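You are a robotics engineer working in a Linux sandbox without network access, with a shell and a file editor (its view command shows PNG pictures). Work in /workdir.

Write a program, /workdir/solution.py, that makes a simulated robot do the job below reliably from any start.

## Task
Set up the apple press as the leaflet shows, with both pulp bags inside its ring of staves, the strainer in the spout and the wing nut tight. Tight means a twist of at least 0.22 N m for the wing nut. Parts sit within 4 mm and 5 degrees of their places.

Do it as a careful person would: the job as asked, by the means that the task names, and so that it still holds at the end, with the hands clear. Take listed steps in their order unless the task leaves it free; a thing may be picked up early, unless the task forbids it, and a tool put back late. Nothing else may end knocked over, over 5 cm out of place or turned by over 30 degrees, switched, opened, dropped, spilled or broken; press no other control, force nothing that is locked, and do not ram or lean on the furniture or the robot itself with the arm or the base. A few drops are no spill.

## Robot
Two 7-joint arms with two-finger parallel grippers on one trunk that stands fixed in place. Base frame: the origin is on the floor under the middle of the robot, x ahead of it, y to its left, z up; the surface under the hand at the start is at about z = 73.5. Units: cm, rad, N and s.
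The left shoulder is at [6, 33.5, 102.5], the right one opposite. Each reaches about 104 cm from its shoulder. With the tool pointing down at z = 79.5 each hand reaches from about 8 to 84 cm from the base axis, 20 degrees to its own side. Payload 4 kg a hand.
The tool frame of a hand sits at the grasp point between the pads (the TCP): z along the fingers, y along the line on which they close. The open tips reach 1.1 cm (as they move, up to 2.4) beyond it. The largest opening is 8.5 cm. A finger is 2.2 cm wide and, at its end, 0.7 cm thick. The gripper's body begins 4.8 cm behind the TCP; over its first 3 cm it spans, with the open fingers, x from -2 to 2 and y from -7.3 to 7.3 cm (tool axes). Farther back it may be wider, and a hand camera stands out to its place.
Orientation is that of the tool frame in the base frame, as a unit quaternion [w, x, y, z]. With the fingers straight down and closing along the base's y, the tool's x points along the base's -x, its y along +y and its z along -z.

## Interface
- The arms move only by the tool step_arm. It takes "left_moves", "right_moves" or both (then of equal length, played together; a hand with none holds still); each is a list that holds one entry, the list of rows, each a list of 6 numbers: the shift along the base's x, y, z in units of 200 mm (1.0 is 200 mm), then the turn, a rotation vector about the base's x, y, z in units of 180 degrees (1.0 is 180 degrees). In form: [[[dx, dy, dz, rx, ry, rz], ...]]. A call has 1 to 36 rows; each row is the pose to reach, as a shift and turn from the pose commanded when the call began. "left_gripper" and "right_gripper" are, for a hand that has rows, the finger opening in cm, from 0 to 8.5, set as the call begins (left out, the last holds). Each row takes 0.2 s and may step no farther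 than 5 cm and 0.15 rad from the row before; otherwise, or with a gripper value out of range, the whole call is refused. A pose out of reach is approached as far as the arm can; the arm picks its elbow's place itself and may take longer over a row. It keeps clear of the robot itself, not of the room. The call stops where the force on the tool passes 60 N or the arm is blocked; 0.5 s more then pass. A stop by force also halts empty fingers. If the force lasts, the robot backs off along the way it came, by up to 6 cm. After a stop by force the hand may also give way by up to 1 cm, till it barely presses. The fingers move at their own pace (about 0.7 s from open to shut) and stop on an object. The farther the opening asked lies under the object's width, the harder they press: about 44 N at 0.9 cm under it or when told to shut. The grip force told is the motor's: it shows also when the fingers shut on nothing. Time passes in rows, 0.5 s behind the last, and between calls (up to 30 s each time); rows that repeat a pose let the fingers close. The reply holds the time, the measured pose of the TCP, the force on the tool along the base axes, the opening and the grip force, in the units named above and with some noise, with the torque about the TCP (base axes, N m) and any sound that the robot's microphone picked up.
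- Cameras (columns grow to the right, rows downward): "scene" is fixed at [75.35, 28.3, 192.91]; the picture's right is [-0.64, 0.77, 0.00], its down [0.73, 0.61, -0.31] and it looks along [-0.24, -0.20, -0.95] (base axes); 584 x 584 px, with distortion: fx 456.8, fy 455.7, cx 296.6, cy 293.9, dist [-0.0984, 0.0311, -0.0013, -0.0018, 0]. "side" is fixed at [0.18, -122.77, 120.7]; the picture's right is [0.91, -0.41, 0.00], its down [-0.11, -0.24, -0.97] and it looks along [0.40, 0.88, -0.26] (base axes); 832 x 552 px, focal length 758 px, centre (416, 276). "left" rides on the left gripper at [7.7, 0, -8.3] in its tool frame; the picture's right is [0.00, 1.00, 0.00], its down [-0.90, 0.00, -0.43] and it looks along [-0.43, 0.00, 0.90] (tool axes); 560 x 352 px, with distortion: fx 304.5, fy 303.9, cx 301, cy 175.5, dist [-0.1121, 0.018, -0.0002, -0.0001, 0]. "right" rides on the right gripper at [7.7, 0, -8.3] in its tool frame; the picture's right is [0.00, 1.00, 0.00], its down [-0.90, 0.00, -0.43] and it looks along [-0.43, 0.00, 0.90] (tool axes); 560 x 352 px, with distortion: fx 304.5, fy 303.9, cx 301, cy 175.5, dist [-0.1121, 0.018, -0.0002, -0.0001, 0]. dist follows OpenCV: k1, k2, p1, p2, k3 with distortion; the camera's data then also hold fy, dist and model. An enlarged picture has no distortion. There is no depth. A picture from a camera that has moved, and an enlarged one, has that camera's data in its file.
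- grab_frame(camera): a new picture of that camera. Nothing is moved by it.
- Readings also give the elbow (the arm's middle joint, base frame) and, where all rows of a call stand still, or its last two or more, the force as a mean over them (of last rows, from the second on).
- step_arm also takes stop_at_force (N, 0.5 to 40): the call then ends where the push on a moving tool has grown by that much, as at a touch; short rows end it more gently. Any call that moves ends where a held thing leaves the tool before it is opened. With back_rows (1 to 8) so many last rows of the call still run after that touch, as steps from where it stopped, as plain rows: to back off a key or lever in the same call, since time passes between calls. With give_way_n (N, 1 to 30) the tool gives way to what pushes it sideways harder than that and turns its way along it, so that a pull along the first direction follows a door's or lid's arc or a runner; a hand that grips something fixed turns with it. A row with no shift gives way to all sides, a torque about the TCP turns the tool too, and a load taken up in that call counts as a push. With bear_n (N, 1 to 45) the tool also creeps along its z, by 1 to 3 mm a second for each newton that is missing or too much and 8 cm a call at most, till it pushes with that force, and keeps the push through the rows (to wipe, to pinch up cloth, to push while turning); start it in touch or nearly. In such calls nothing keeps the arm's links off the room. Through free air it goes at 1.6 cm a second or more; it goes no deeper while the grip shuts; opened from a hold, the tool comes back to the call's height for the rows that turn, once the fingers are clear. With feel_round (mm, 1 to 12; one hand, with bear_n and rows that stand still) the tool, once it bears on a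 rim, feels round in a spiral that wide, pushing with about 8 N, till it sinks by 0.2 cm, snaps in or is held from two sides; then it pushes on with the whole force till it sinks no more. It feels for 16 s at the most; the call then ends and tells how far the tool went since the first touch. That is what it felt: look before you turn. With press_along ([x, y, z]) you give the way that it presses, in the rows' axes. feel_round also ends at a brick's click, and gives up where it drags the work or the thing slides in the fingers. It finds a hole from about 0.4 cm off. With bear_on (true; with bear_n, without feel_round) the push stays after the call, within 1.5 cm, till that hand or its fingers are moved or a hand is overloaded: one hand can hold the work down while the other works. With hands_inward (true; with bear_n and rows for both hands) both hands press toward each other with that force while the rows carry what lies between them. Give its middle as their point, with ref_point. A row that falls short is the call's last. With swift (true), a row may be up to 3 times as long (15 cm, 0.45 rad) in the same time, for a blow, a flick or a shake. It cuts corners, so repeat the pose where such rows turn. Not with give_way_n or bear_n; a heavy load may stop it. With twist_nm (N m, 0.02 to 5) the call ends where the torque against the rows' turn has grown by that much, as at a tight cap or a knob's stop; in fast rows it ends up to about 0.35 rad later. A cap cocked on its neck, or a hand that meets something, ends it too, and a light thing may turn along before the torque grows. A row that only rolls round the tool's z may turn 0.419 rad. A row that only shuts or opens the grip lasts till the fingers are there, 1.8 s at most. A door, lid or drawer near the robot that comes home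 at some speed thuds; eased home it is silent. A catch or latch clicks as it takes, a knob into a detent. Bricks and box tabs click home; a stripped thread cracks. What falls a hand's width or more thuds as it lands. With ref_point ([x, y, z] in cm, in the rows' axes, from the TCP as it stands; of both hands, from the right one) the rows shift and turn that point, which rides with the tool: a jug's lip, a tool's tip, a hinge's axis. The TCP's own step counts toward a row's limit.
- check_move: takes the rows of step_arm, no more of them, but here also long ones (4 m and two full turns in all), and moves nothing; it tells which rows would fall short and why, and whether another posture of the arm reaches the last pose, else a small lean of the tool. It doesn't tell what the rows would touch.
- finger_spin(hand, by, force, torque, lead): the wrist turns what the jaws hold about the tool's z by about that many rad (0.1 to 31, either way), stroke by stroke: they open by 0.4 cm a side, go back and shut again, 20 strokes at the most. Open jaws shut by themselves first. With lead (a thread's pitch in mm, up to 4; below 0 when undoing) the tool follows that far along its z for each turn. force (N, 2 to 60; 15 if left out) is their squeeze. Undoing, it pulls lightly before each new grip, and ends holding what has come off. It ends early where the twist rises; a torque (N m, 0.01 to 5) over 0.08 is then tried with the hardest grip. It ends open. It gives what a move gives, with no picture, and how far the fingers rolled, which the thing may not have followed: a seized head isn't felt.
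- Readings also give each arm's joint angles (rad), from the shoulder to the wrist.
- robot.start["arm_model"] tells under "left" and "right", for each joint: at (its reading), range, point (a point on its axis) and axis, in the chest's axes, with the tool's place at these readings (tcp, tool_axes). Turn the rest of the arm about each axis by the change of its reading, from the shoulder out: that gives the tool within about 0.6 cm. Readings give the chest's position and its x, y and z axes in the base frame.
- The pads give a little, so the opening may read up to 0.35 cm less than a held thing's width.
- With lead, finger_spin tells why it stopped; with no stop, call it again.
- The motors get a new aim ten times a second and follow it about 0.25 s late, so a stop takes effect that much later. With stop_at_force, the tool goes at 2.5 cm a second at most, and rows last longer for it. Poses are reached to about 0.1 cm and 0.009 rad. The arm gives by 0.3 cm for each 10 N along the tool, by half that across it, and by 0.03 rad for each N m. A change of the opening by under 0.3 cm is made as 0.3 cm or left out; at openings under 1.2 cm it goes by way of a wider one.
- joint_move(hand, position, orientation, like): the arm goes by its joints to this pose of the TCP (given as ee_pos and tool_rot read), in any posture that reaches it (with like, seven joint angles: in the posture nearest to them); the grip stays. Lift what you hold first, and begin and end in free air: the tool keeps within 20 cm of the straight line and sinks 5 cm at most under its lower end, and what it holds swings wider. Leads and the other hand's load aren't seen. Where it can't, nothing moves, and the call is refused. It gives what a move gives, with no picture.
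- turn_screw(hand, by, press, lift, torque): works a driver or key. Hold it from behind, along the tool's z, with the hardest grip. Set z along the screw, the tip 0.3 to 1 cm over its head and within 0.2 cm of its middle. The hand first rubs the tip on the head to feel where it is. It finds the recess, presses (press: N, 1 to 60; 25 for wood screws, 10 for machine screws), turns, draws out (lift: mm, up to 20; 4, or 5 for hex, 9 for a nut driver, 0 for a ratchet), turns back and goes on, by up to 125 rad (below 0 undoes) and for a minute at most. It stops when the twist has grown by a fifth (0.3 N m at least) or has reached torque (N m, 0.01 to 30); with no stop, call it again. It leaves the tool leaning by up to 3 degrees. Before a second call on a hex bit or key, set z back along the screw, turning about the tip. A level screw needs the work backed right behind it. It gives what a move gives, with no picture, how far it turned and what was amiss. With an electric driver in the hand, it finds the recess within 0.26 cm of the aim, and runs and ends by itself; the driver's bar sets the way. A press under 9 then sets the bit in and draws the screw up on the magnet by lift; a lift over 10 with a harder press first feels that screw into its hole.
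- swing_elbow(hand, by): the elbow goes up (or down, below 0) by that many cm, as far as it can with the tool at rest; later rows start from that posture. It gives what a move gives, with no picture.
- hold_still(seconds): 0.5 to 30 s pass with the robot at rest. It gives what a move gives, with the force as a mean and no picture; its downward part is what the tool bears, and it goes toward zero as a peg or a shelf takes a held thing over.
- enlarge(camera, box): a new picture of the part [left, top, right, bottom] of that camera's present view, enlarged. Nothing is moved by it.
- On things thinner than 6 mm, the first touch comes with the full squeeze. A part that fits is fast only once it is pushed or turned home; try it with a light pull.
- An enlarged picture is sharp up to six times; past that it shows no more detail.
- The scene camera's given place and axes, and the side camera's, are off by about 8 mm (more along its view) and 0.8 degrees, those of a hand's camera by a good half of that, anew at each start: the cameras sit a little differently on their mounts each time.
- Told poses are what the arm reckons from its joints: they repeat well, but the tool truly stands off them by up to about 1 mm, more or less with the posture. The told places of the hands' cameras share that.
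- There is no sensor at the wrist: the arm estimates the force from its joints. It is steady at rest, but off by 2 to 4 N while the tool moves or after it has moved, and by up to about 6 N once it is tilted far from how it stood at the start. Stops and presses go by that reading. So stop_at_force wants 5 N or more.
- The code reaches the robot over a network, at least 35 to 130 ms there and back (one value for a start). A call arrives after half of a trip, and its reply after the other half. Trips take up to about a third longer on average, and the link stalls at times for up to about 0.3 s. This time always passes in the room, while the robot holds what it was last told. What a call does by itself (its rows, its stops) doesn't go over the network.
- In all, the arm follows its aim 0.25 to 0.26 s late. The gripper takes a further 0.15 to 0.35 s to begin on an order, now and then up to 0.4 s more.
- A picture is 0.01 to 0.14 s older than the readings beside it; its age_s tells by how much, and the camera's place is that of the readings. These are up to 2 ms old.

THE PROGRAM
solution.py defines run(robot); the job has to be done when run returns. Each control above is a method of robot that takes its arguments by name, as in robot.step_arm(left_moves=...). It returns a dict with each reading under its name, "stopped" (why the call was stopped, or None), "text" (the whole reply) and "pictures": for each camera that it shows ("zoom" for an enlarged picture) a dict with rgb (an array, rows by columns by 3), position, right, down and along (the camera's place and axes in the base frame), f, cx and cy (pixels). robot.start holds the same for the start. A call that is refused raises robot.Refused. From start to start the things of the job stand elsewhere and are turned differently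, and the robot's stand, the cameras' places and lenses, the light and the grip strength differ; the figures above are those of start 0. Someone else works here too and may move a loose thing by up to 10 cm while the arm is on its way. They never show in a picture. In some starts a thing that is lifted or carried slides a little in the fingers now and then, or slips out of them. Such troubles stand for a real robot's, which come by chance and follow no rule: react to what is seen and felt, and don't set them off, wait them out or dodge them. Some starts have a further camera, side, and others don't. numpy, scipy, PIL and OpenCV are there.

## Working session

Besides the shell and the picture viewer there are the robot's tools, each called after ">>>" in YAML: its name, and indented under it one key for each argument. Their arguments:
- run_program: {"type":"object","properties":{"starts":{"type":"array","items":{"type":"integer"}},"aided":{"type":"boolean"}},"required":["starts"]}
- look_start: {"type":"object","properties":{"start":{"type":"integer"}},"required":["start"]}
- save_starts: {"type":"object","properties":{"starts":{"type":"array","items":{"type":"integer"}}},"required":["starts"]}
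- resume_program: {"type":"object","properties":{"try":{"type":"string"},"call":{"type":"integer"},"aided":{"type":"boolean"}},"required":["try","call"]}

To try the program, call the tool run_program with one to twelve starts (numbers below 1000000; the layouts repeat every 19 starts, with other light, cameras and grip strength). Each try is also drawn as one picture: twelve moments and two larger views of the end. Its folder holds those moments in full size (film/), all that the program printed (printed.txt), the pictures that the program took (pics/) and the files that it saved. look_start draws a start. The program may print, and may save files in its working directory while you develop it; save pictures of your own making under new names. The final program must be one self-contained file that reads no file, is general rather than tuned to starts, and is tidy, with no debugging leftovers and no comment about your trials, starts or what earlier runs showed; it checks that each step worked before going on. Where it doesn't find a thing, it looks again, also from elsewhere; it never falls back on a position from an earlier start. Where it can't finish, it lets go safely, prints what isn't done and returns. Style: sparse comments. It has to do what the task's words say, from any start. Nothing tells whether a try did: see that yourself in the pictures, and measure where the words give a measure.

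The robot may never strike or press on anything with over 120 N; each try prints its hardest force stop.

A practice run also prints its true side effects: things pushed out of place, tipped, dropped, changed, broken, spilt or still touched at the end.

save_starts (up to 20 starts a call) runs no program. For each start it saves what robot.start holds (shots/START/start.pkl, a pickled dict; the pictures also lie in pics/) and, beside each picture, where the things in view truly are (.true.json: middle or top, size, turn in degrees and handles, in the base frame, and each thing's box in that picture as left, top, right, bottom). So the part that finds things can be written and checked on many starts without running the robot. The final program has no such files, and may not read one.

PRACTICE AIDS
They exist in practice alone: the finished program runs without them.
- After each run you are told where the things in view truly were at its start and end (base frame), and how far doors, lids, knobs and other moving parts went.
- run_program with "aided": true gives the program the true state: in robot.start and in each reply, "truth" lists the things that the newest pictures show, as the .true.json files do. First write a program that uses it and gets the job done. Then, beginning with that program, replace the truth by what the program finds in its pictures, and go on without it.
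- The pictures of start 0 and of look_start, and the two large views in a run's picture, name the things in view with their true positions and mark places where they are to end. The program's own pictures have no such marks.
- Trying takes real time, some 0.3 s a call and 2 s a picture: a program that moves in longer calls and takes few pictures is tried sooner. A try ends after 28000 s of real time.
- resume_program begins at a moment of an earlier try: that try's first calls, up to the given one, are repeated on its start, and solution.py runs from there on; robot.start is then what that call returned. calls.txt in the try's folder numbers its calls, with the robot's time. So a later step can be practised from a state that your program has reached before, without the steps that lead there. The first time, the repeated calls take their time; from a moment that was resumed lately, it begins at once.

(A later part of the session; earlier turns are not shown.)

```bash
cd /workdir; cat src/50_scene.py
```

```text
# ---------------------------------------------------------------- finding the parts

TABLE_WINDOW = (52, 12), (32, 66)
BACK_WINDOW = (85, 15), (25, 60)
SURE, CERTAIN = 0.45, 0.62


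def misfit(T, site):
    """How far a part at T is from its home in a site, where 1 is too far; only the bags and the hoop have play there."""
    shape = site.place.shape
    shift = apply(T, shape.middle) - apply(site.T, shape.middle)
    angle = tilt_of(T) if shape is NUT or not shape.period else min(norm(difference(T, P)[1]) for P in shape.likes(site.T))
    distance, degrees = (0.4, 5) if shape in (BAG, HOOP) else (0.55, 9)
    return max(norm(shift[:2]) / distance, angle / rad(degrees), shift[2] / 0.35, -shift[2] / 1.5)


class Scene(Bench):
    def __init__(self, robot):
        super().__init__(robot)
        self.pan = self.outline = None

    def add(self, shape, T):
        thing = Thing(shape, T)
        self.things.append(thing)
        if shape in (RACK, TRAY):
            self.things += [Thing(place.shape, place.local, thing, place) for place in PLACES[shape]]
        return thing

    def every(self, shape):
        return [t for t in self.things if t.shape is shape]

    def inside(self, holder):
        return [t for t in self.things if t.holder is holder]

    def sites(self, shape, *kinds):
        """The empty places for a shape in holders of these kinds."""
        return [Site(holder.T @ place.local, holder, place) for kind in kinds for holder in self.every(kind)
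                for place in PLACES[kind] if place.shape is shape and not any(t.place is place for t in self.inside(holder))]

    def survey(self, shift):
        """Pictures of the whole table from above, with the arms that took them."""
        rows, views = [(41, 15), (52, 4), (66, 0)], []
        for arm, y, stops in ((self.right, -26, rows), (self.left, 16, rows), (self.left, 52, rows[::-1])):
            for x, back in stops:
                R = hand_rot(PI + rad(2 * shift), CAMERA_PITCH - rad(back))
                self.travel(arm, pose(np.array([x - abs(shift) / 2, y + shift, 120]) - R @ pos(MOUNT), R), WIDE)
                views.append((arm, arm.view()))
        return views

    def calibrate(self, arm):
        """Finds how the camera sits on the hand from several views of the pan."""
        options, chosen, views = list(self.viewpoints(arm, pos(self.pan.T) + SOCKET_TOP * UP, 38, (15, 25, 35))), [], []
        if not options:
            return False
        for _ in range(5):
            chosen.append(max(options, key=lambda o: min([norm(difference(o[1], T)[1]) for T in chosen] + [2]) - 0.2 * o[0])[1])
        for T in sorted(chosen, key=lambda T: arm.solve(T)[0][6]):
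            self.travel(arm, T)
            views.append(arm.view(apply(self.pan.T, PAN.creases[:, :3])))
        T = fit(views, PAN, self.pan.T, spans=(0.9, 0.7, 0.5, 0.4, 0.3, 0.2, 0.15, 0.1, 0.08, 0.08), arm=arm)
        self.pan.move(blend(self.pan.T, T, 0.5) if any(a.calibrated for a in self.arms) else T)
        arm.calibrated = min(view.support(PAN, T) for view in views) > SURE
        return arm.calibrated

    def find_pan(self):
        """Finds the pan and calibrates both cameras on it; returns pictures of the whole table."""
        for shift in (0, 7, -7):
            self.things, self.lost = [], []
            for arm in self.arms:
                arm.cam_error, arm.calibrated = np.eye(4), False
            survey = self.survey(shift)
            for _, T in search([view for _, view in survey], PAN, *TABLE_WINDOW)[:1]:
                self.pan = self.add(PAN, T)
                if all(self.calibrate(arm) for arm in self.arms):
                    for arm, view in survey:
                        view.correct(arm.cam_error)
                    return [view for _, view in survey]
        raise Hopeless("the pan is not to be found")

    def take_stock(self):
        views, missing = self.find_pan(), []
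        for shape in (LEAFLET, JUG, RACK, RACK, PLATE, TRAY, NUT, BAG, BAG, HOOP, BLOCK):
            fixture = shape in (LEAFLET, JUG)
            found = search(views, shape, *(BACK_WINDOW if fixture else TABLE_WINDOW), self.things)
            if found and found[0][0] > (0.45 if fixture else 0.3):
                self.add(shape, found[0][1])
            elif not fixture:
                missing.append(shape)
        for thing in sorted(self.inside(None), key=lambda t: -t.middle[1]):
            if thing.shape not in (PAN, LEAFLET, JUG) and not self.inspect(thing):
                self.lost.append(thing)
        self.outline = cv2.convexHull(np.array([t.T[:2, 3] for t in self.others()], np.float32))
        self.lost += [self.add(shape, self.pan.T) for shape in missing]

    def confirm(self, thing, view, spans=SPANS):
        """Fits a thing to a picture; keeps the result if the picture bears it out."""
        others = self.others(thing) + [arm.body for arm in self.arms if arm.held is thing]
        T = fit([view], thing.shape, thing.T, others, spans)
        support = view.support(thing.shape, T, others)
        if support < 0.8 and thing.shape not in PLACES:
            tilted = fit([view], thing.shape, T, others, spans, FREE * [1, 1, 0.1, 0.3, 0.3, 1])
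            support, T = max((support, T), (view.support(thing.shape, tilted, others) - 0.15, tilted), key=lambda f: f[0])
        if support > SURE:
            thing.move(T)
        return support > SURE

    def inspect(self, thing):
        """A close look from above; of a rack or tray also which way round it stands."""
        contents = self.inside(thing) if thing is not self.pan else []
        view = self.overlook(thing.middle).view(np.vstack([t.surround(1.5) for t in [thing] + contents]))
        if thing.shape is HOOP:
            thing.move(hoop_pose([view], thing.T, self.others(thing)))
        if not self.confirm(thing, view, (0.7, 0.5) + SPANS):
            return False
        if contents:
            def backing(T):
                return sum(view.support(t.shape, fit([view], t.shape, T @ t.local)) for t in contents)
            thing.move(max(thing.shape.likes(thing.T), key=backing))
        return True

    def examine(self, thing):
        """Close pictures from several sides tell how a part lies and whether it sits in a place; returns the evidence."""
        shape, others = thing.shape, self.others(thing)
        views = self.look_round(thing.middle, 32, thing.surround(1.5))
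        starts = [thing.T] + hunt(views, shape, thing.middle, shape.radius + 2, others, 3)
        sure, T = max((fit_freely(views, shape, T, others) for T in starts), key=lambda f: f[0])
        thing.put(holes_down(views, T, others) if shape is STRAINER else T)
        for site in self.sites(shape, *PLACES):
            if sure > SURE and misfit(thing.T, site) < 1:
                thing.put(thing.T, site.holder, site.place)
        return sure

    def guesses(self, thing, point):
        """Poses near a point at which the pictures suggest the thing, the likeliest first."""
        views, shape, others = self.look_round(point, 38), thing.shape, self.others(thing, *self.inside(thing))
        poses = [T for score, T in search(views, shape, point, 22, others) if score > 0.3] if shape.posture else []
        if shape in PLACES:
            return poses
        seated = [fit(views, shape, site.T, others) for site in self.sites(shape, *PLACES) if norm(pos(site.T) - point) < 25]
        found = [(evidence(views, shape, T, others) + 0.08, T) for T in seated]
        for T in poses + hunt(views, shape, point, 22, others):
            found.append(fit_freely(views, shape, hoop_pose(views, T, others) if shape is HOOP else T, others))
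        found = [(sure, T, apply(T, shape.middle)) for sure, T in sorted(found, key=lambda f: -f[0]) if sure > 0.25]
        return [T for k, (_, T, middle) in enumerate(found) if all(norm(middle - f[2]) > 1.5 for f in found[:k])][:3]

    def locate(self, thing):
        """Looks for a thing round its last place, then all over the table."""
        holder = thing.holder
        if holder and not self.inspect(holder):
            self.locate(holder)
        last, best = thing.middle[:2], (SURE, None)
        for x, y in [last, *sorted(grid((54, 17), (14, 56), 28), key=lambda xy: norm(xy - last))]:
            with contextlib.suppress(Trouble):
                for T in self.guesses(thing, np.array([x, y, TABLE + 3])):
                    thing.put(T)
                    sure = self.inspect(thing) if thing.shape in PLACES else self.examine(thing)
                    if sure > CERTAIN:
                        return
                    best = max(best, (sure, (thing.T, thing.holder, thing.place)), key=lambda b: b[0])
        if not best[1]:
            raise Hopeless("the %s is not to be found" % thing.shape.name)
        thing.put(*best[1])

    def inland(self, xy):
        """Whether a point lies between the things as they first stood, and so on the table."""
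        return cv2.pointPolygonTest(self.outline, floats(xy), True) > 2

    def free_spots(self, thing):
        """Points on the table with room for a part."""
        points = np.array([(*xy, TABLE) for xy in grid(*TABLE_WINDOW, 2.0) if self.inland(xy)])
        room = np.min([t.shape.distance(apply(inv(t.T), points + z * UP)) for t in self.others(thing) for z in (1, 5)], axis=0)
        room -= thing.shape.radius
        merit = np.minimum(room, 12) - 0.15 * abs(np.array([self.strain(p) for p in points]) - 52)
        spots = []
        for i in np.argsort(-merit):
            if room[i] > 1.5 and all(norm(points[i] - spot) > 14 for spot in spots):
                spots.append(points[i])
        return spots[:4]

    def strain(self, point):
        return min(norm((point - arm.shoulder)[:2]) for arm in self.arms)
```

```bash
cd /workdir; cat src/60_job.py
```

```text
# ---------------------------------------------------------------- moving a part

NUDGES = [(0, 0), (0, 0), (0.2, 0), (-0.2, 0), (0, 0.15), (0, -0.15)]
HOLDS = np.array(list(itertools.product(np.arange(-0.45, 1.6, 0.15), np.arange(-0.6, 0.61, 0.15), rad(np.arange(-20, 21)), [0], [0])))
HEADINGS = rad(np.arange(0, 360, 30))
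SWIVEL = {BAG: (4, 0), NUT: (3, 3)}

# How a part may be left on the table for a new grasp, if it cannot be stood up.
UPRIGHT = np.eye(3)
RESTS = {STAVE: [LYING, LYING @ rot_z(PI / 2)], STRAINER: [LYING], NUT: [LYING], BAG: [rot_y(-PI / 2), rot_y(PI / 2)]}


class Mover(Scene):
    def __init__(self, robot):
        super().__init__(robot)
        self.plan, self.failed, self.askew = None, collections.Counter(), collections.Counter()

    def carry(self, plan):
        self.failed[plan.arm, id(plan.grasp)] += 1
        self.take(plan)
        if plan.onward:
            self.travel(plan.arm, plan.goal.T @ inv(plan.thing.local))
            self.check_hold(plan.arm, plan.arm.view(plan.thing.surround(0)), True)
            self.carry(plan.onward)
        else:
            self.set_down(plan.arm, plan.grasp, plan.goal, abs(plan.goal.T[2, 2] - plan.start.T[2, 2]) > 0.02)
            self.failed.clear()

    def take(self, plan):
        """Grips a part where it lies, or in the other hand, and lifts it clear."""
        arm, thing, grasp, site = plan[1:5]
        giver = self.partner(arm) if site.place is ALOFT else None
        thing.move(min(thing.shape.likes(thing.T), key=lambda T: norm(difference(T, site.T)[1])))
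        self.travel(arm, shifted(thing.T @ grasp.tool, HOVER * site.way), grasp.before, not giver)
        if not self.confirm(thing, arm.view(thing.surround(0))):
            raise Astray(thing, "has been moved")
        tool = thing.T @ grasp.tool
        arm.move(shifted(tool, (HOVER - 1) * site.way), tool, stop_at_force=9)
        if not arm.stopped:
            arm.settle(tool, 0.08)
            arm.jaws(max(0, grasp.width - 1.5))
        if abs(arm.gap - grasp.width) > min(0.35, 0.6 * grasp.width):
            arm.jaws(grasp.before)
            arm.move(shifted(tool, HOVER * site.way))
            raise Astray(thing, "was missed")
        centred = pos(inv(arm.T) @ tool) * [1, 0, 1]
        thing.put(arm.T @ shifted(inv(grasp.tool), centred), arm)
        arm.held, arm.held_gap = thing, arm.gap
        given, self.plan = self.plan, plan
        if giver:
            giver.held = None
            giver.jaws(given.grasp.after)
            giver.move(shifted(giver.aim, 12 * given.goal.way))
        arm.move(*[shifted(arm.aim, site.pull + h * UP) for h in (0.5, HOVER)], step=1.2)

    def check_hold(self, arm, view, shaken):
        """Takes note of how the held part has slid down, slid across, pitched or swivelled between the pads."""
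        thing, others, closing = arm.held, self.others(arm.held), arm.T[:3, 1]
        pads, down = apply(arm.T, [0, 0, reach(arm.gap) - 0.8]), unit(closing[2] * closing - UP + 0.05 * arm.T[:3, 2])
        across, ways = np.cross(down, closing), np.zeros((5, 6))
        ways[:2, :3], ways[2:, 3:] = (down, across), (closing, down, across)
        loose = np.r_[0.4, 0.3, rad([10, *SWIVEL.get(thing.shape, (0, 0))]) + 1e-4]
        firm = loose if shaken or thing.shape is BAG else loose * [1, 0.2, 0.07, 0.5, 0.5]
        slid = HOLDS[best_of([view], thing.shape, thing.T, [twisted(thing.T, x @ ways, pads) for x in HOLDS], others, 0.15)]
        tries = [(firm, 0), (loose, slid / loose)] + [(loose, [0, 0, 0, s, 0]) for s in (-1.2, 1.2) if thing.shape is BAG]
        fits = [fit([view], thing.shape, thing.T, others, SPANS[2:], sizes[:, None] * ways, pads, start) for sizes, start in tries]
        support = np.array([view.support(thing.shape, T, others) for T in fits])
        support[0] += 0.1
        self.note("HOLD", arm, view, fits, support)
        if support.max() > SURE + 0.1:
            thing.move(fits[support.argmax()])

    def offset_of(self, site, view):
        """How far from its reckoned place the picture shows a site, or None if it does not show it."""
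        landmark, holder = site.place.landmark, site.holder
        if not landmark:
            return np.zeros(3)
        others = self.others(holder)
        seen = fit([view], landmark, holder.T, others, SPANS[1:], ON_TABLE * [1, 1, 1, 1, 1, 0.01], pos(site.T))
        return pos(seen @ inv(holder.T) @ site.T) - pos(site.T) if view.support(landmark, seen, others) > SURE else None

    def lower(self, arm, site, shaken, nudge):
        """Sights the held part over a site and lowers it by feel; returns how far it stays above."""
        thing, place, goal = arm.held, site.place, raised(site.T, site.slack)
        view = arm.view(np.vstack([thing.surround(0), pos(site.T) + stack((disc(3.5, 8), place.depth))]))
        self.check_hold(arm, view, shaken)
        offset = self.offset_of(site, view)
        if offset is None:
            offset, view, holder, others = np.zeros(3), arm.view(), site.holder, self.others(site.holder)
            if holder not in self.lost and len(view.edges(holder.shape, holder.T, others)) > 150 and not self.confirm(holder, view):
                raise Astray(holder, "has been moved")
        tool = shifted(goal @ inv(thing.local), offset + rot_z(yaw_of(arm.T)) @ [*nudge, 0])
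        entry = raised(tool, max(place.depth - site.slack, 0) + 0.6)
        arm.move(*[shifted(entry, site.pull + h * UP) for h in (site.rise - place.depth - 0.6, 0)], entry, stop_at_force=9)
        if not arm.stopped:
            arm.settle(entry)
            arm.move(raised(tool, -0.7), step=(place.depth + 1.3) / 28, stop_at_force=place.push)
        self.note("LOWERED", arm, site, offset)
        return thing.T[2, 3] - goal[2, 3]

    def set_down(self, arm, grasp, site, shaken, anyhow=False):
        """Brings the held part into a site, lets go and looks whether it stays."""
        thing, depth = arm.held, site.place.depth - site.slack
        above = shifted(site.T, site.pull + (site.slack + site.rise) * UP)
        self.travel(arm, above @ inv(thing.local))
        for attempt, nudge in enumerate(NUDGES):
            short = self.lower(arm, site, shaken or attempt > 0, nudge)
            if short < min(0.6, 0.45 * depth) or attempt > 0 and (short < depth - 0.9 or anyhow):
                break
            arm.move(raised(arm.aim, site.rise - short), step=1.2)
        else:
            raise Astray(site.holder or self.pan, "does not take the %s" % thing.shape.name)
        arm.let_go().put(site.T, site.holder, site.holder and site.place)
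        arm.jaws(grasp.after)
        arm.move(shifted(arm.aim, HOVER * site.way), step=1.2)
        view = arm.view(thing.surround(2))
        if not (self.confirm(thing, view) or self.inspect(thing)):
            raise Astray(thing, "did not stay in its place")
        offset = self.offset_of(site, view)
        miss = misfit(thing.T if offset is None else shifted(thing.T, -offset), site) if site.holder else 0
        if thing.shape is BAG and miss > 0.8:
            self.askew[thing] += 1
            if self.askew[thing] < 3 + 3 * (miss > 1) and self.plan_for(thing, goals_of(BAG, [site], self.others(thing))):
                thing.put(thing.T)
        elif miss > 1:
            raise Astray(thing, "does not sit right")

    def put_back(self):
        """Sets the held part down where it came from, or on a free spot if it came from the other hand."""
        arm, thing, grasp, site = self.plan[1:5]
        if site.place is ALOFT:
            site = best_site(arm, grasp, grasp.after, self.rests(thing, [UPRIGHT]), self.others(thing), np.inf)[1]
        if not site:
            raise Hopeless("there is no room to set the %s down" % thing.shape.name)
        self.set_down(arm, grasp, site._replace(rise=shaft(thing.shape, shifted(site.T, site.pull), self.others(thing))), True, True)

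    def holds(self, shape, arms):
        return [(arm, grasp, grasp.cost + 0.3 * (arm in self.parked) + 1.5 * self.failed[arm, id(grasp)])
                for grasp in GRASPS[shape] for arm in arms]

    def plan_for(self, thing, goals, T=None):
        """The best plan for a part as it lies, or as it would at T."""
        starts = starts_of(thing if T is None else Thing(thing.shape, T), self.pan)
        return plan_move(self.holds(thing.shape, self.arms), thing, starts, goals, self.others(thing))

    def rests(self, thing, turns):
        """Sites on free spots of the table for a part turned in one of these ways."""
        poses = [flat(*spot, yaw) @ pose(R=R) for spot in self.free_spots(thing) for yaw in HEADINGS for R in turns]
        return goals_of(thing.shape, [Site(raised(T, -thing.shape.foot(T))) for T in poses], self.others(thing))

    def relay(self, thing, goals):
        """The best plan by which one hand holds a part upright in the air and the other takes it on to a goal."""
        shape, others, starts, plans = thing.shape, self.others(thing), starts_of(thing, self.pan), []
        spots = [(flat(x, y, TABLE + z), abs(y) / 30 + z / 15) for x, y in grid((49, 0), 16, 8) if self.inland((x, y)) for z in (15, 26)]
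        stops = goals_of(shape, [Site(T @ flat(yaw=yaw), place=ALOFT, cost=cost + 2 * (norm(pos(T - self.pan.T)[:2]) < 16))
                                 for T, cost in spots if clearance(shape, T, others, 6) >= 6 for yaw in HEADINGS], others)
        for arm, grasp, cost in self.holds(shape, self.arms):
            from_own_side = [stop for stop in stops if stop.T[1, :3] @ grasp.tool[:3, 2] * arm.sign < -0.6]
            plans.append(plan_move([(arm, grasp, cost)], thing, starts, from_own_side, others))
        best = None
        for plan in sorted(filter(None, plans), key=lambda plan: plan.cost):
            if not best or plan.cost + 2 < best.cost:
                hand = Thing(hand_shape(plan.grasp.after + 1), plan.goal.T @ plan.grasp.tool)
                aloft = [Site(T, place=ALOFT) for T in shape.likes(plan.goal.T)]
                onward = plan_move(self.holds(shape, [self.partner(plan.arm)]), thing, aloft, goals, others + [hand])
                if onward and (not best or plan.cost + onward.cost < best.cost):
                    best = plan._replace(cost=plan.cost + onward.cost, onward=onward)
        return best

    def stopover(self, thing, stops, goals):
        """The best plan that brings a part to a stop from which it can be taken on to a goal."""
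        for _ in range(12):
            plan = self.plan_for(thing, stops)
            if not plan or self.plan_for(thing, goals, plan.goal.T):
                return plan
            stops = [stop for stop in stops if not any(np.allclose(T, stop.T) for T in thing.shape.likes(plan.goal.T))]
        return None

    def detour(self, thing, goals):
        """A plan that brings a part nearer to its goals: stood up elsewhere, handed over, or laid where there is room."""
        shape = thing.shape
        standing = goals_of(shape, self.sites(shape, RACK, TRAY), self.others(thing))
        if shape not in (STAVE, STRAINER):
            standing += self.rests(thing, [UPRIGHT])
        lying = self.rests(thing, RESTS.get(shape, []))
        return (self.stopover(thing, standing, goals) or self.relay(thing, goals) or self.relay(thing, standing)
                or self.stopover(thing, lying, goals + standing) or self.plan_for(thing, standing) or self.plan_for(thing, lying))

    def plan_next(self, shape, seats):
        """The best way to bring on a part of this shape: strays first, far seats and far staves before near ones."""
        parts = sorted((t for t in self.every(shape) if t.holder is not self.pan), key=lambda t: -self.strain(t.middle))
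        seats = sorted(seats, key=lambda seat: -self.strain(pos(seat.T)))
        for group in ([t for t in parts if not t.holder], [t for t in parts if t.holder]):
            strays = [t for t in self.inside(None) if t not in group and t is not self.pan]
            free = [seat for seat in seats if group and clearance(shape, seat.T, strays, 0.2) > 0.1]
            goals = goals_of(shape, [seat._replace(cost=min(1.5 * k, 3)) for k, seat in enumerate(free)], self.others(*group[:1]))
            plans = {}
            for thing in group:
                source = thing.holder or thing
                plans[source] = plans.get(source) or self.plan_for(thing, goals)
            plan = min(filter(None, plans.values()), key=lambda plan: plan.cost, default=None)
            for thing in group:
                plan = plan or self.detour(thing, goals)
            if plan:
                return plan
        raise Hopeless("there is no way to bring the %s to its place" % shape.name)


# ---------------------------------------------------------------- the job

ORDER = (STRAINER, BAG, STAVE, HOOP, PLATE, BLOCK, WASHER, NUT)
NUT_SEAT, KEY_GAP, TWIST = 18.33, 4.6, 0.45
MOST_STEPS = 80


class Job(Mover):
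    def __init__(self, robot):
        super().__init__(robot)
        self.tight, self.troubles = False, (Trouble, robot.Refused)

    def key(self, arm, lean, yaw, height):
        """The hand over the spindle with its open finger tips at a height."""
        tips = pos(self.pan.T) + height * UP
        T = pose(tips + reach(KEY_GAP) * UP, hand_rot(yaw))
        return turned(T, lean * unit(np.cross(UP, arm.shoulder - tips)), tips + 0.7 * UP)

    def best_key(self):
        """The arm, lean and middle heading at which the wrist turns most freely over the spindle."""
        options = []
        for arm, lean, yaw in itertools.product(self.arms, rad([0, 4, 8, 12]), rad(np.arange(0, 360, 10))):
            q, cost = arm.solve(self.key(arm, lean, yaw, SPINDLE_TOP + 4.5))
            if q is not None:
                options.append((cost + 6 * lean + abs(q[6]) + 0.3 * (arm in self.parked), arm, lean, yaw))
        if not options:
            raise Hopeless("the wing nut is out of reach")
        return min(options, key=lambda o: o[0])[1:]

    def watch_nut(self, nut, arm):
        """The nut's height on the spindle from a picture; its turn is noted too."""
        view, others = arm.view(apply(nut.T, NUT.cloud * [1, 4, 1])), self.others(nut)
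        T = flat(*pos(self.pan.T)[:2], nut.T[2, 3], yaw_of(nut.T))
        poses = [T @ flat(z=z, yaw=a) for a in rad(np.arange(-30, 31, 1.5)) for z in (-0.3, -0.1, 0.1)]
        T = fit([view], NUT, poses[best_of([view], NUT, T, poses, others, 0.2)], others, freedom=FREE[[2, 5]])
        if view.support(NUT, fit([view], NUT, T, others), others) < SURE:
            raise Astray(nut, "has left the spindle")
        nut.move(T)
        return float(np.clip(T[2, 3] - TABLE, NUT_SEAT, SPINDLE_TOP))

    def tighten(self):
        """Runs the wing nut down with a finger behind each wing, half a turn a stroke."""
        nut = self.every(NUT)[0]
        arm, lean, heading = self.best_key()
        end, height = heading - rad(95), SPINDLE_TOP - 0.32
        key = functools.partial(self.key, arm, lean)

        def roll(start, stop, level, step):
            return [key(yaw, level) for yaw in np.linspace(start, stop, int(abs(stop - start) / step) + 2)[1:]]

        def twist_at(yaw):
            arm.play([key(yaw, height + 1.4)] * 4)
            return -arm.torque @ arm.T[:3, 2]

        self.travel(arm, key(heading, height + 4.4), KEY_GAP)
        for _ in range(24):
            height = self.watch_nut(nut, arm)
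            start = end + rad(50) + (yaw_of(nut.T) - rad(32) - end - rad(50)) % PI
            arm.move(key(heading, height + 4.4))
            arm.play(roll(heading, start, height + 4.4, 0.35))
            arm.move(key(start, height + 1.4), stop_at_force=8)
            heading = start
            if not arm.stopped:
                arm.play(roll(start, end, height + 1.4, 0.25) + [key(end, height + 1.4)], twist_nm=0.3)
                heading = end + wrap(-difference(key(end, 0), arm.T)[1] @ arm.T[:3, 2] - 2) + 2
                nut.move(flat(*pos(nut.T), min(heading + rad(55), start + rad(32))))
            tight = False
            if arm.stopped and heading != start:
                arm.move(key(heading + rad(14), height + 1.4))
                free = np.mean([twist_at(heading + rad(a)) for a in (11, 9)])
                for heading in heading + rad(np.arange(6, -30, -1.5)):
                    tight = twist_at(heading) - free > TWIST
                    if tight:
                        break
                nut.move(flat(*pos(nut.T), heading + rad(57)))
            heading += rad(12)
            for _ in range(2):
                arm.move(key(heading, height + 1.4), key(heading, height + 4.4))
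                if not arm.stopped:
                    break
            if tight:
                if self.watch_nut(nut, arm) > NUT_SEAT + 0.5:
                    raise Hopeless("the wing nut binds before it is down")
                self.tight = True
                return
        raise Hopeless("the wing nut does not get tight")

    def advance(self):
        """Does whatever is needed next."""
        if self.outline is None:
            self.take_stock()
        elif self.left.held or self.right.held:
            self.put_back()
        elif self.lost:
            self.locate(self.lost[0])
            del self.lost[0]
        else:
            shape = next((shape for shape in ORDER if self.sites(shape, PAN)), None)
            self.carry(self.plan_next(shape, self.sites(shape, PAN))) if shape else self.tighten()

    def work(self):
        for _ in range(MOST_STEPS):
            try:
                self.advance()
            except self.troubles as trouble:
                print("Trouble:", trouble)
                if isinstance(trouble, Astray) and trouble.thing not in self.lost:
                    self.lost.append(trouble.thing)
            if self.tight:
                return
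        raise Hopeless("too much has gone wrong")

    def review(self):
        """A last look at the parts that could have shifted unseen."""
        for thing in self.every(STRAINER) + self.every(HOOP):
            site = Site(self.pan.T @ thing.place.local, self.pan, thing.place)
            if not (self.inspect(thing) and misfit(thing.T, site) < 1 or self.examine(thing) > SURE and thing.holder):
                thing.put(thing.T)

    def withdraw(self):
        """Sets down what is still held, at its source or else right below, and takes the hands clear."""
        with contextlib.suppress(*self.troubles):
            if self.left.held or self.right.held:
                self.put_back()
        for arm in self.arms:
            with contextlib.suppress(*self.troubles):
                if arm.held:
                    arm.move(raised(arm.aim, -arm.held.shape.foot(arm.held.T) - 0.5), stop_at_force=8)
                    arm.let_go()
                    arm.jaws(self.plan.grasp.after)
                    arm.move(raised(arm.aim, HOVER))
        for arm in self.arms:
            with contextlib.suppress(*self.troubles):
                self.park(arm)

    def undone(self):
        seated = [t.place for t in self.others() if t.holder is self.pan]
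        empty = collections.Counter(place.shape.name for place in PLACES[PAN] if not any(place is p for p in seated))
        return ["%d x %s not in place" % (n, name) for name, n in empty.items()] + ["wing nut not tight"] * (not self.tight)


def run(robot):
    job = Job(robot)
    try:
        job.work()
        job.review()
    except (Hopeless, *job.troubles) as failure:
        print("Stopped:", failure)
    job.withdraw()
    print("Not done: " + "; ".join(job.undone()) if job.undone() else "The press is set up and its wing nut is tight.")
```

```bash
cd /workdir; cat src/30_vision.py src/35_hunt.py
```

```text
# ---------------------------------------------------------------- vision

FREE = np.eye(6)
ON_TABLE = FREE[[0, 1, 5]]
SPANS = (0.4, 0.3, 0.2, 0.15, 0.1, 0.07)


def ramp(x, low, high):
    return np.clip((x - low) / (high - low), 0, 1)


class View:
    """A hand camera's picture without distortion, and where it was taken from."""

    def __init__(self, picture, tcp, gap, error, margin):
        rgb = np.ascontiguousarray(picture["rgb"])
        self.f, self.centre = picture["f"], np.array([picture["cx"], picture["cy"]])
        if picture.get("dist") is not None:
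            K = np.array([[self.f, 0, picture["cx"]], [0, picture.get("fy", self.f), picture["cy"]], [0, 0, 1]])
            straight = K.copy()
            straight[1, 1] = self.f
            rgb = cv2.undistort(rgb, K, np.array(picture["dist"], float), None, straight)
        self.rgb = rgb
        self.img = cv2.GaussianBlur(rgb.astype(np.float32), (0, 0), 0.7)
        u, _, vt = np.linalg.svd(np.array([picture["right"], picture["down"], picture["along"]], float).T)
        self.tool = pose(tcp, u @ vt @ MOUNT[:3, :3].T)
        self.correct(error)
        self.blocked = np.ones(rgb.shape[:2], np.uint8)
        self.blocked[3:-3, 3:-3] = 0
        self.cover([apply(self.tool, prism(oblong(a + margin, b + margin, x, y), z0, z1 + margin))
                    for _, x, y, a, b, z0, z1 in hand_shape(round(gap, 1)).bulk[:10]])
        self.maps, self.grains = {}, {}

    def correct(self, error):
        T = self.tool @ MOUNT @ error
        self.C, self.R = pos(T), T[:3, :3]

    def project(self, P):
        q = (P - self.C) @ self.R
        return q[..., :2] / np.maximum(q[..., 2:], 0.5) * self.f + self.centre

    def look_up(self, image, P):
        uv = np.rint(self.project(P)).astype(int)
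        h, w = image.shape[:2]
        return image[np.clip(uv[..., 1], 0, h - 1), np.clip(uv[..., 0], 0, w - 1)]

    def sees(self, P):
        return self.look_up(self.blocked, P) == 0

    def cover(self, solids, mask=None):
        for solid in solids:
            hull = cv2.convexHull(np.clip(self.project(solid), -9000, 9000).astype(np.int32))
            cv2.fillConvexPoly(self.blocked if mask is None else mask, hull, 1)

    def colour(self, name):
        """Colour classes from 0 to 1, judged against the table's grey."""
        if not self.maps:
            r, g, b = np.log(self.img + 6).transpose(2, 0, 1)
            grey = (r - b < 0.12) & (g > np.log(50)) & (g < np.log(215)) & (g - r < 0.25) & (self.blocked == 0)
            warm0, red0, light0 = [np.median(c[grey]) if grey.sum() > 200 else np.median(c) for c in (r - b, r - g, g)]
            bleached = ramp(g - light0, 0.2, 0.5) * (0.15 * (g - b - (warm0 - red0) > 0.06) + 0.3 * (self.img[..., 1] > 245))
            self.maps = dict(warm=ramp(r - b - warm0 + bleached, 0.1, 0.22), red=ramp(r - g - red0, 0.4, 0.6), dark=-g,
                             paper=ramp(np.maximum(r, g) - light0, 0.2, 0.4))
        return self.maps[name]

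    def grain(self, blur):
        """Sharp edges as vectors of twice their angle, blurred by so many pixels."""
        if not self.grains:
            sharp = np.log(self.img + 20) - cv2.GaussianBlur(np.log(self.img + 20), (0, 0), 2.0)
            gx, gy = [cv2.Sobel(sharp, cv2.CV_32F, *order, scale=0.125) for order in ((1, 0), (0, 1))]
            xx, yy, xy = (gx * gx).sum(2), (gy * gy).sum(2), (gx * gy).sum(2)
            self.grains[0] = np.dstack([yy - xx, -2 * xy]) / (xx + yy + 6 * np.median(xx + yy) + 1e-5)[..., None]
        blur = round(blur, 1)
        if blur not in self.grains:
            self.grains[blur] = cv2.GaussianBlur(self.grains[0], (0, 0), blur)
        return self.grains[blur]

    def hidden(self, P, things):
        """Which points lie in or behind these things."""
        rays = (self.C - P) / np.linalg.norm(self.C - P, axis=1)[:, None]
        out = np.zeros(len(P), bool)
        for thing in things:
            to_middle = thing.middle - P
            t = (to_middle * rays).sum(1)
            near = ~out & (np.linalg.norm(to_middle - t[:, None] * rays, axis=1) < thing.shape.radius)
            if near.any():
                M, t = inv(thing.T), np.maximum(t[near] - thing.shape.radius, 0.1)
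                start, way = apply(M, P[near]), rays[near] @ M[:3, :3].T
                least = np.inf
                for _ in range(14):
                    d = thing.shape.distance(start + t[:, None] * way)
                    least, t = np.minimum(least, d), t + np.maximum(d, 0.15)
                out[near] = least < 0.02
        return out

    def edges(self, shape, T, things=()):
        """The shape's edges that this picture should show: points, directions and shades."""
        solids = [apply(T, s) for s in shape.solids]
        E = shape.creases if (self.C - apply(T, shape.high)) @ T[:3, 2] > 0 else shape.creases[:0]
        out = [np.c_[apply(T, E[:, :3]), E[:, 3:6] @ T[:3, :3].T, E[:, 6]]]
        for solid in solids:
            uv = self.project(solid).astype(np.float32)
            hull = cv2.convexHull(uv, returnPoints=False)[:, 0]
            P, D = along(solid[hull], 6.0, measure=uv[hull])
            others = np.zeros_like(self.blocked)
            depth = norm(solid.mean(0) - self.C)
            self.cover([s for s in solids if s is not solid and norm(s.mean(0) - self.C) < depth + 0.5], others)
            out.append(np.c_[P, D, np.zeros(len(P))][self.look_up(others, P) == 0])
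        E = np.vstack(out)
        E = E[self.sees(E[:, :3])]
        return E[~self.hidden(E[:, :3], things)]

    def headings(self, P, Q):
        """The picture's directions from points P to Q."""
        d = self.project(Q) - self.project(P)
        return d / (np.linalg.norm(d, axis=-1, keepdims=True) + 1e-9)

    def backing(self, grain, P, d):
        """How strongly the picture shows an edge along d at P."""
        g = self.look_up(grain, P)
        return self.sees(P) * (g[..., 0] * (d[..., 0] ** 2 - d[..., 1] ** 2) + g[..., 1] * 2 * d[..., 0] * d[..., 1])

    def support(self, shape, T, things=()):
        """The share of the shape's edges that the picture shows, in the direction where it is least."""
        E = self.edges(shape, T, things)
        P, d = E[:, :3], self.headings(E[:, :3], E[:, :3] + 0.01 * E[:, 3:6])
        shown = d[self.backing(self.grain(max(1.2, 0.035 * self.f / norm(pos(T) - self.C))), P, d) > 0.12]
        return np.linalg.eigvals(np.linalg.solve(d.T @ d + 0.5 * np.eye(2), shown.T @ shown)).real.min()

    def match(self, E, span):
        """For each edge point: the way across it, and how far that way the picture's edge lies."""
        P, D = E[:, :3], E[:, 3:6]
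        across = np.cross(D, self.C - P)
        across /= np.linalg.norm(across, axis=1)[:, None] + 1e-9
        pixel = (P - self.C) @ self.R[:, 2] / self.f
        width = max(1.5, span / np.median(pixel))
        k = np.arange(-np.ceil(width) - 1, np.ceil(width) + 1.1, 0.5)
        profile = 0
        for j in (-1, 0, 1):
            Q = P[:, None] + pixel[:, None, None] * (across[:, None] * k[:, None] + j * D[:, None])
            uv = self.project(Q).astype(np.float32)
            profile = profile + cv2.remap(self.img, uv, None, cv2.INTER_LINEAR, borderMode=cv2.BORDER_REPLICATE) / 3
        slope = profile[:, 2:] - profile[:, :-2]
        k = k[1:-1]
        strength = np.linalg.norm(slope, axis=2) * (E[:, 6:] * slope.sum(2) <= 0)
        mid = strength[:, 1:-1]
        merit = np.sqrt(mid) * (mid >= strength[:, 2:]) * (mid > strength[:, :-2]) * np.exp(-0.5 * (k[1:-1] / width) ** 2)
        i, j = np.arange(len(P)), merit.argmax(1) + 1
        a, b, c = strength[i, j - 1], strength[i, j], strength[i, j + 1]
        offset = (k[j] + 0.25 * (a - c) / np.minimum(a - 2 * b + c, -1e-6)) * pixel
        return across, offset, (merit.max(1) > 0) & (b > 5)


def fit(views, shape, T, things=(), spans=SPANS, freedom=None, about=None, start=0.0, arm=None):
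    """Moves T along the twists in freedom till the shape's edges lie on the pictures' edges.

    The size of a twist tells how likely that move is. With arm, that hand's camera error is fitted too."""
    if freedom is None:
        freedom = ON_TABLE if shape.period or abs(T[2, 2]) < 0.999 else ON_TABLE[:2]
    pivot = apply(T, shape.middle) if about is None else about
    n = len(freedom)
    total = np.zeros(n) + start
    for span in spans:
        twist, rows, offsets = total @ freedom, [], []
        for view in views:
            E = view.edges(shape, twisted(T, twist, pivot), things)
            if not len(E):
                continue
            m, offset, found = view.match(E, span)
            J = np.c_[m, np.cross(E[:, :3] - pivot - twist[:3], m)] @ freedom.T
            if arm:
                J = np.c_[J, -m @ view.R, -np.cross(E[:, :3] - view.C, m) @ view.R]
            rows.append(J[found])
            offsets.append(offset[found])
        if sum(map(len, rows)) < 12:
            break
        J, e = np.vstack(rows), np.concatenate(offsets)
        x = np.zeros(J.shape[1])
        for _ in range(8):
            w = 1 / (1 + ((e - J @ x) / (0.35 * span)) ** 2) ** 2
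            x = np.linalg.solve(J.T @ (J * w[:, None]) + 0.02 * np.eye(len(x)), J.T @ (w * e) - 0.02 * np.r_[total, 0 * x[n:]])
        total += x[:n]
        if arm:
            arm.cam_error = arm.cam_error @ pose(x[n:-3], rot_v(x[-3:]))
            for view in views:
                view.correct(arm.cam_error)
    return twisted(T, total @ freedom, pivot)


def best_of(views, shape, T, poses, things, step):
    """Of poses near T, about step apart, the index of the one whose edges the pictures support most."""
    moves, scores = np.array(poses) @ inv(T), np.zeros(len(poses))
    for view in views:
        E = view.edges(shape, T, things)
        grain = view.grain(max(0.8, 0.5 * step * view.f / norm(pos(T) - view.C)))
        for i in range(0, len(moves) if len(E) else 0, 500):
            M = moves[i:i + 500]
            P, Q = [X @ M[:, :3, :3].transpose(0, 2, 1) + M[:, None, :3, 3] for X in (E[:, :3], E[:, :3] + 0.01 * E[:, 3:6])]
            scores[i:i + 500] += view.backing(grain, P, view.headings(P, Q)).sum(1)
    return int(scores.argmax())


def evidence(views, shape, T, things):
    """The support for a pose, leaving out the worst of several pictures."""
    return np.mean(sorted(view.support(shape, T, things) for view in views)[len(views) > 2:])


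def template_scores(views, colour, borders, places, yaw, margin):
    """How well the borders part a colour from the surroundings, for each place."""
    R = rot_z(yaw)[:2, :2]
    xy, normal = places[:, None] + borders[:, :2] @ R.T, borders[:, 2:4] @ R.T
    hits, seen = np.zeros(xy.shape[:2]), np.zeros(xy.shape[:2])
    for view in views:
        height = TABLE + np.where(((view.C[:2] - xy) * normal).sum(2) > 0, borders[:, 4], borders[:, 5])
        inner, outer = np.dstack([xy - margin * normal, height]), np.dstack([xy + 1.3 * margin * normal, height])
        valid = view.sees(inner) & view.sees(outer)
        a, b = view.look_up(view.colour(colour), inner), view.look_up(view.colour(colour), outer)
        hits += valid * (ramp(a - b, 0.03, 0.2) if colour == "dark" else a * (1 - b))
        seen += valid
    return (hits / np.maximum(seen, 1)).sum(1) / np.maximum((seen > 0).sum(1), 0.7 * len(borders))


def search(views, shape, centre, half, things=(), count=3):
    """The best poses on the table for a shape within a window, as (score, pose)."""
    posture = shape.posture
    score_at = functools.partial(template_scores, views, shape.colour, posture.borders)
    places, inside = grid(centre, half, 0.8), np.linalg.norm(posture.borders[:, :2], axis=1).min()
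    for thing in things:
        level = TABLE + (FLOOR if thing.shape is PAN else 1)
        places = places[thing.shape.distance(apply(inv(thing.T), np.c_[places, np.full(len(places), level)])) > 0.7 * inside]
    found = []
    for yaw in np.arange(0, 0.1 if shape is PAN else posture.period or 0.1, rad(10)):
        near = places
        if len(posture.core):
            core = apply(flat(z=TABLE + posture.borders[:, 5].mean(), yaw=yaw), np.c_[posture.core, np.zeros(len(posture.core))])
            core = np.c_[places, np.zeros(len(places))][:, None] + core
            seen = np.array([v.sees(core) for v in views])
            hits = np.array([v.look_up(v.colour(shape.colour), core) for v in views]) * seen
            near = places[hits.sum((0, 2)) > 0.55 * seen.sum((0, 2)) + 0.3]
        if len(near):
            scores = score_at(near, yaw, 0.55)
            found += [(scores[i], near[i], yaw) for i in np.argsort(-scores)[:60]]
    peaks = []
    for _, xy, yaw in sorted(found, key=lambda f: -f[0]):
        if len(peaks) < count and all(norm(xy - other) > 1.2 * shape.radius for other, _ in peaks):
            peaks.append((xy, yaw))
    out = []
    for xy, yaw in peaks:
        for window, step, turn, margin in ((0.8, 0.27, rad(4), 0.35), (0.24, 0.12, rad(1.5), 0.22)):
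            near = grid(xy, window, step)
            tries = yaw + turn * np.arange(-2, 3) if posture.period else np.zeros(1)
            if shape is PAN and margin > 0.3:
                tries = np.arange(0, 2 * PI, turn)
            scores = np.array([score_at(near, a, margin) for a in tries])
            i, j = np.nonzero(scores >= scores.max() - 0.005)
            xy, yaw = near[j].mean(0), tries[i[0]] + wrap(tries[i] - tries[i[0]]).mean()
        out.append((float(score_at(xy[None], yaw, 0.5)[0]), flat(*xy, TABLE, yaw) @ posture.local))
    return sorted(out, key=lambda o: -o[0])


def hoop_pose(views, T, things):
    """The hoop near T: first its ring, then its lugs, by their edges alone."""
    poses = [shifted(T, (x, y, 0)) for x, y in grid((0, 0), 2.1, 0.14)]
    T = poses[best_of(views, HOOP, T, poses, things, 0.14)]
    poses = [T @ flat(yaw=a) for a in rad(np.arange(0, 180, 0.7))]
    return poses[best_of(views, LUGS, T, poses, (), 0.14)]


def holes_down(views, T, things):
    """The strainer's pose with its foot at the end where the pictures show its holes."""
    ends = []
    for z in (0.95, 2.85):
        x, z = grid((0, z), (0.9, 0.6), 0.1).T
        P = apply(T, np.c_[x, 0 * x, z])
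        busy = [np.linalg.norm(v.look_up(v.grain(0.5), P), axis=1)[v.sees(P) & ~v.hidden(P, things)]
                for v in views if abs(unit(v.C - pos(T)) @ T[:3, 1]) > 0.4]
        ends.append(np.concatenate(busy + [np.full(30, 0.2)]).mean())
    return T @ STRAINER.flip if ends[1] > ends[0] else T


# ---------------------------------------------------------------- finding a part that has fallen

@functools.lru_cache(None)
def wires_of(shape):
    """Points on a shape's sharp edges, from its middle: place, direction and the two faces' normals."""
    out = [np.c_[shape.creases[:, :6], np.tile(UP, (len(shape.creases), 2))]]
    for solid in shape.solids:
        hull = ConvexHull(solid)
        N = hull.equations[:, :3]
        for i, j in itertools.product(range(len(N)), range(3)):
            k = hull.neighbors[i, j]
            if k > i and N[i] @ N[k] < 0.85:
                a, b = solid[np.delete(hull.simplices[i], j)]
                n = int(norm(b - a) / 0.1) + 1
                P = a + np.outer((np.arange(n) + 0.5) / n, b - a)
                out.append(np.c_[P, np.tile(np.r_[unit(b - a), N[i], N[k]], (n, 1))])
    return np.vstack(out) - np.r_[shape.middle, np.zeros(9)]


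class Field:
    """The distance from the known things, on a grid over a part of the table."""
    STEP = 0.25

    def __init__(self, centre, half, things):
        self.origin = np.r_[centre[:2] - half, TABLE + 0.1]
        self.d = np.ones((int(2 * half / self.STEP),) * 2 + (84,), np.float32)
        for thing in things:
            corners, vague = apply(thing.T, thing.shape.cloud), 1.0 * (thing.shape in (LEAFLET, JUG))
            low, high = self.index(corners.min(0) - 2), self.index(corners.max(0) + 2) + 1
            part = self.d[tuple(map(slice, low, high))]
            layer = np.indices((1,) + part.shape[1:])[:, 0].transpose(1, 2, 0) + low
            for i in range(len(part)):
                d = thing.shape.distance(apply(inv(thing.T), self.origin + self.STEP * (layer + [i, 0, 0])))
                part[i] = np.minimum(part[i], np.maximum(d - vague, -0.1) if vague else d)

    def index(self, P):
        return np.clip(np.rint((P - self.origin) / self.STEP).astype(int), 0, np.array(self.d.shape) - 1)

    def at(self, P):
        return self.d[tuple(np.moveaxis(self.index(P), -1, 0))]


def edge_points(views, field, count=1500):
    """Points in free space at which the pictures agree on an edge, and the edges' directions."""
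    P = field.origin + field.STEP * np.argwhere(field.d > 0.2)
    strong = [(np.linalg.norm(v.grain(1), axis=2) > 0.2) & (v.blocked == 0) for v in views]
    P = P[sum(v.look_up(s, P).astype(int) for v, s in zip(views, strong)) >= min(3, len(views))]
    scatter = 0
    for v in views:
        g = v.look_up(v.grain(1), P)
        a = 0.5 * np.arctan2(g[:, 1], g[:, 0])
        n = np.cross(np.c_[np.cos(a), np.sin(a)] @ v.R[:, :2].T, P - v.C)
        n *= np.sqrt(np.linalg.norm(g, axis=1) / (n * n).sum(1))[:, None]
        scatter = scatter + n[:, :, None] * n[:, None]
    D = np.linalg.eigh(scatter)[1][:, :, 0]
    merit = sum(np.minimum(0.5, v.backing(v.grain(1), P + t * D, v.headings(P, P + 0.01 * D)))
                for v in views for t in (-0.6, -0.3, 0, 0.3, 0.6))
    best = spread(P, merit, 1.5, 6)[:count]
    return P[best], D[best]


def spread(P, merit, size, each):
    """The indices of the best points, with only so many in each cube of a size."""
    taken, chosen = collections.Counter(), []
    for i in np.argsort(-merit)[:20000]:
        cube = tuple(P[i] // size)
        taken[cube] += 1
        if taken[cube] <= each:
            chosen.append(i)
    return np.array(chosen, int)


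def random_frames(D, rng):
    """Rotations whose x lies along D."""
    Y = np.cross(D, rng.normal(size=D.shape))
    Y /= np.linalg.norm(Y, axis=1)[:, None]
    return np.stack([D, Y, np.cross(D, Y)], axis=2)


def wire_scores(views, field, wires, blur, p, R):
    """How well the pictures back the wires at each pose; a part neither floats nor lies in other things."""
    scores = []
    for i in range(0, len(p), 2000):
        P, D, A, B = [wires[:, k:k + 3] @ R[i:i + 2000].transpose(0, 2, 1) for k in (0, 3, 6, 9)]
        P = P + p[i:i + 2000, None]
        room, height = field.at(P), P[..., 2] - TABLE
        total = -8 * (np.maximum(0, -0.15 - room) + np.maximum(0, -0.1 - height))
        for v in views:
            facing = np.maximum(((v.C - P) * A).sum(2), ((v.C - P) * B).sum(2)) > 0
            total = total + facing * ((room > 0.1) * v.backing(v.grain(blur), P, v.headings(P, P + 0.01 * D)) - 0.03)
        scores.append(total.mean(1) - 0.2 * np.clip(np.minimum(room, height).min(1) - 0.3, 0, 1))
    return np.concatenate(scores)


def hunt(views, shape, centre, half, things, count=6, tries=120000):
    """Likely poses of a part that may lie any way round: its edges are laid on those seen, then refined."""
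    rng, field, W = np.random.default_rng(0), Field(centre, half, things), wires_of(shape)
    seeds, ways = edge_points(views, field)
    if not len(seeds):
        return []
    i, j = rng.integers(len(seeds), size=tries), rng.integers(len(W), size=tries)
    R = random_frames(ways[i] * rng.choice([-1, 1], (tries, 1)), rng) @ random_frames(W[j, 3:6], rng).transpose(0, 2, 1)
    p = seeds[i] - (R @ W[j, :3, None])[..., 0]
    for blur, keep, each, points in ((2.5, 500, 12, 40), (2.5, 160, 6, 90), (1.8, 70, 4, 150), (1.2, 30, 3, 200)):
        score = functools.partial(wire_scores, views, field, W[rng.permutation(len(W))[:points]], blur)
        s = score(p, R)
        best = spread(p, s, 2.0, each)[:keep]
        p, R, s = p[best], R[best], s[best]
        for _ in range(40):
            step = 0.12 * blur * rng.random((len(p), 1))
            turn = step * rng.normal(size=p.shape) * rng.choice([0.3, 1, 3], step.shape) / shape.radius
            q, S = p + step * rng.normal(size=p.shape), Rotation.from_rotvec(turn).as_matrix() @ R
            t = score(q, S)
            p[t > s], R[t > s], s = q[t > s], S[t > s], np.maximum(s, t)
    return [shape.head_up(pose(p[k] - R[k] @ shape.middle, R[k])) for k in spread(p, s, 0.7, 1)[:count]]


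def fit_freely(views, shape, T, things):
    """The better of two fits, with its evidence: in all six ways, and flat on the table."""
    T = fit(views, shape, T, things, SPANS, FREE)
    axis = max(np.vstack([T[:3, :3].T, -T[:3, :3].T]), key=lambda a: a[2])
    level = turned(T, unit(np.cross(axis, UP) + 1e-9) * np.arccos(min(axis[2], 1)), apply(T, shape.middle))
    level = fit(views, shape, raised(level, -shape.foot(level)), things)
    fits = [(evidence(views, shape, P, things) + bonus, P) for P, bonus in ((shape.head_up(T), 0), (shape.head_up(level), 0.03))]
    return max(fits, key=lambda f: f[0])
```

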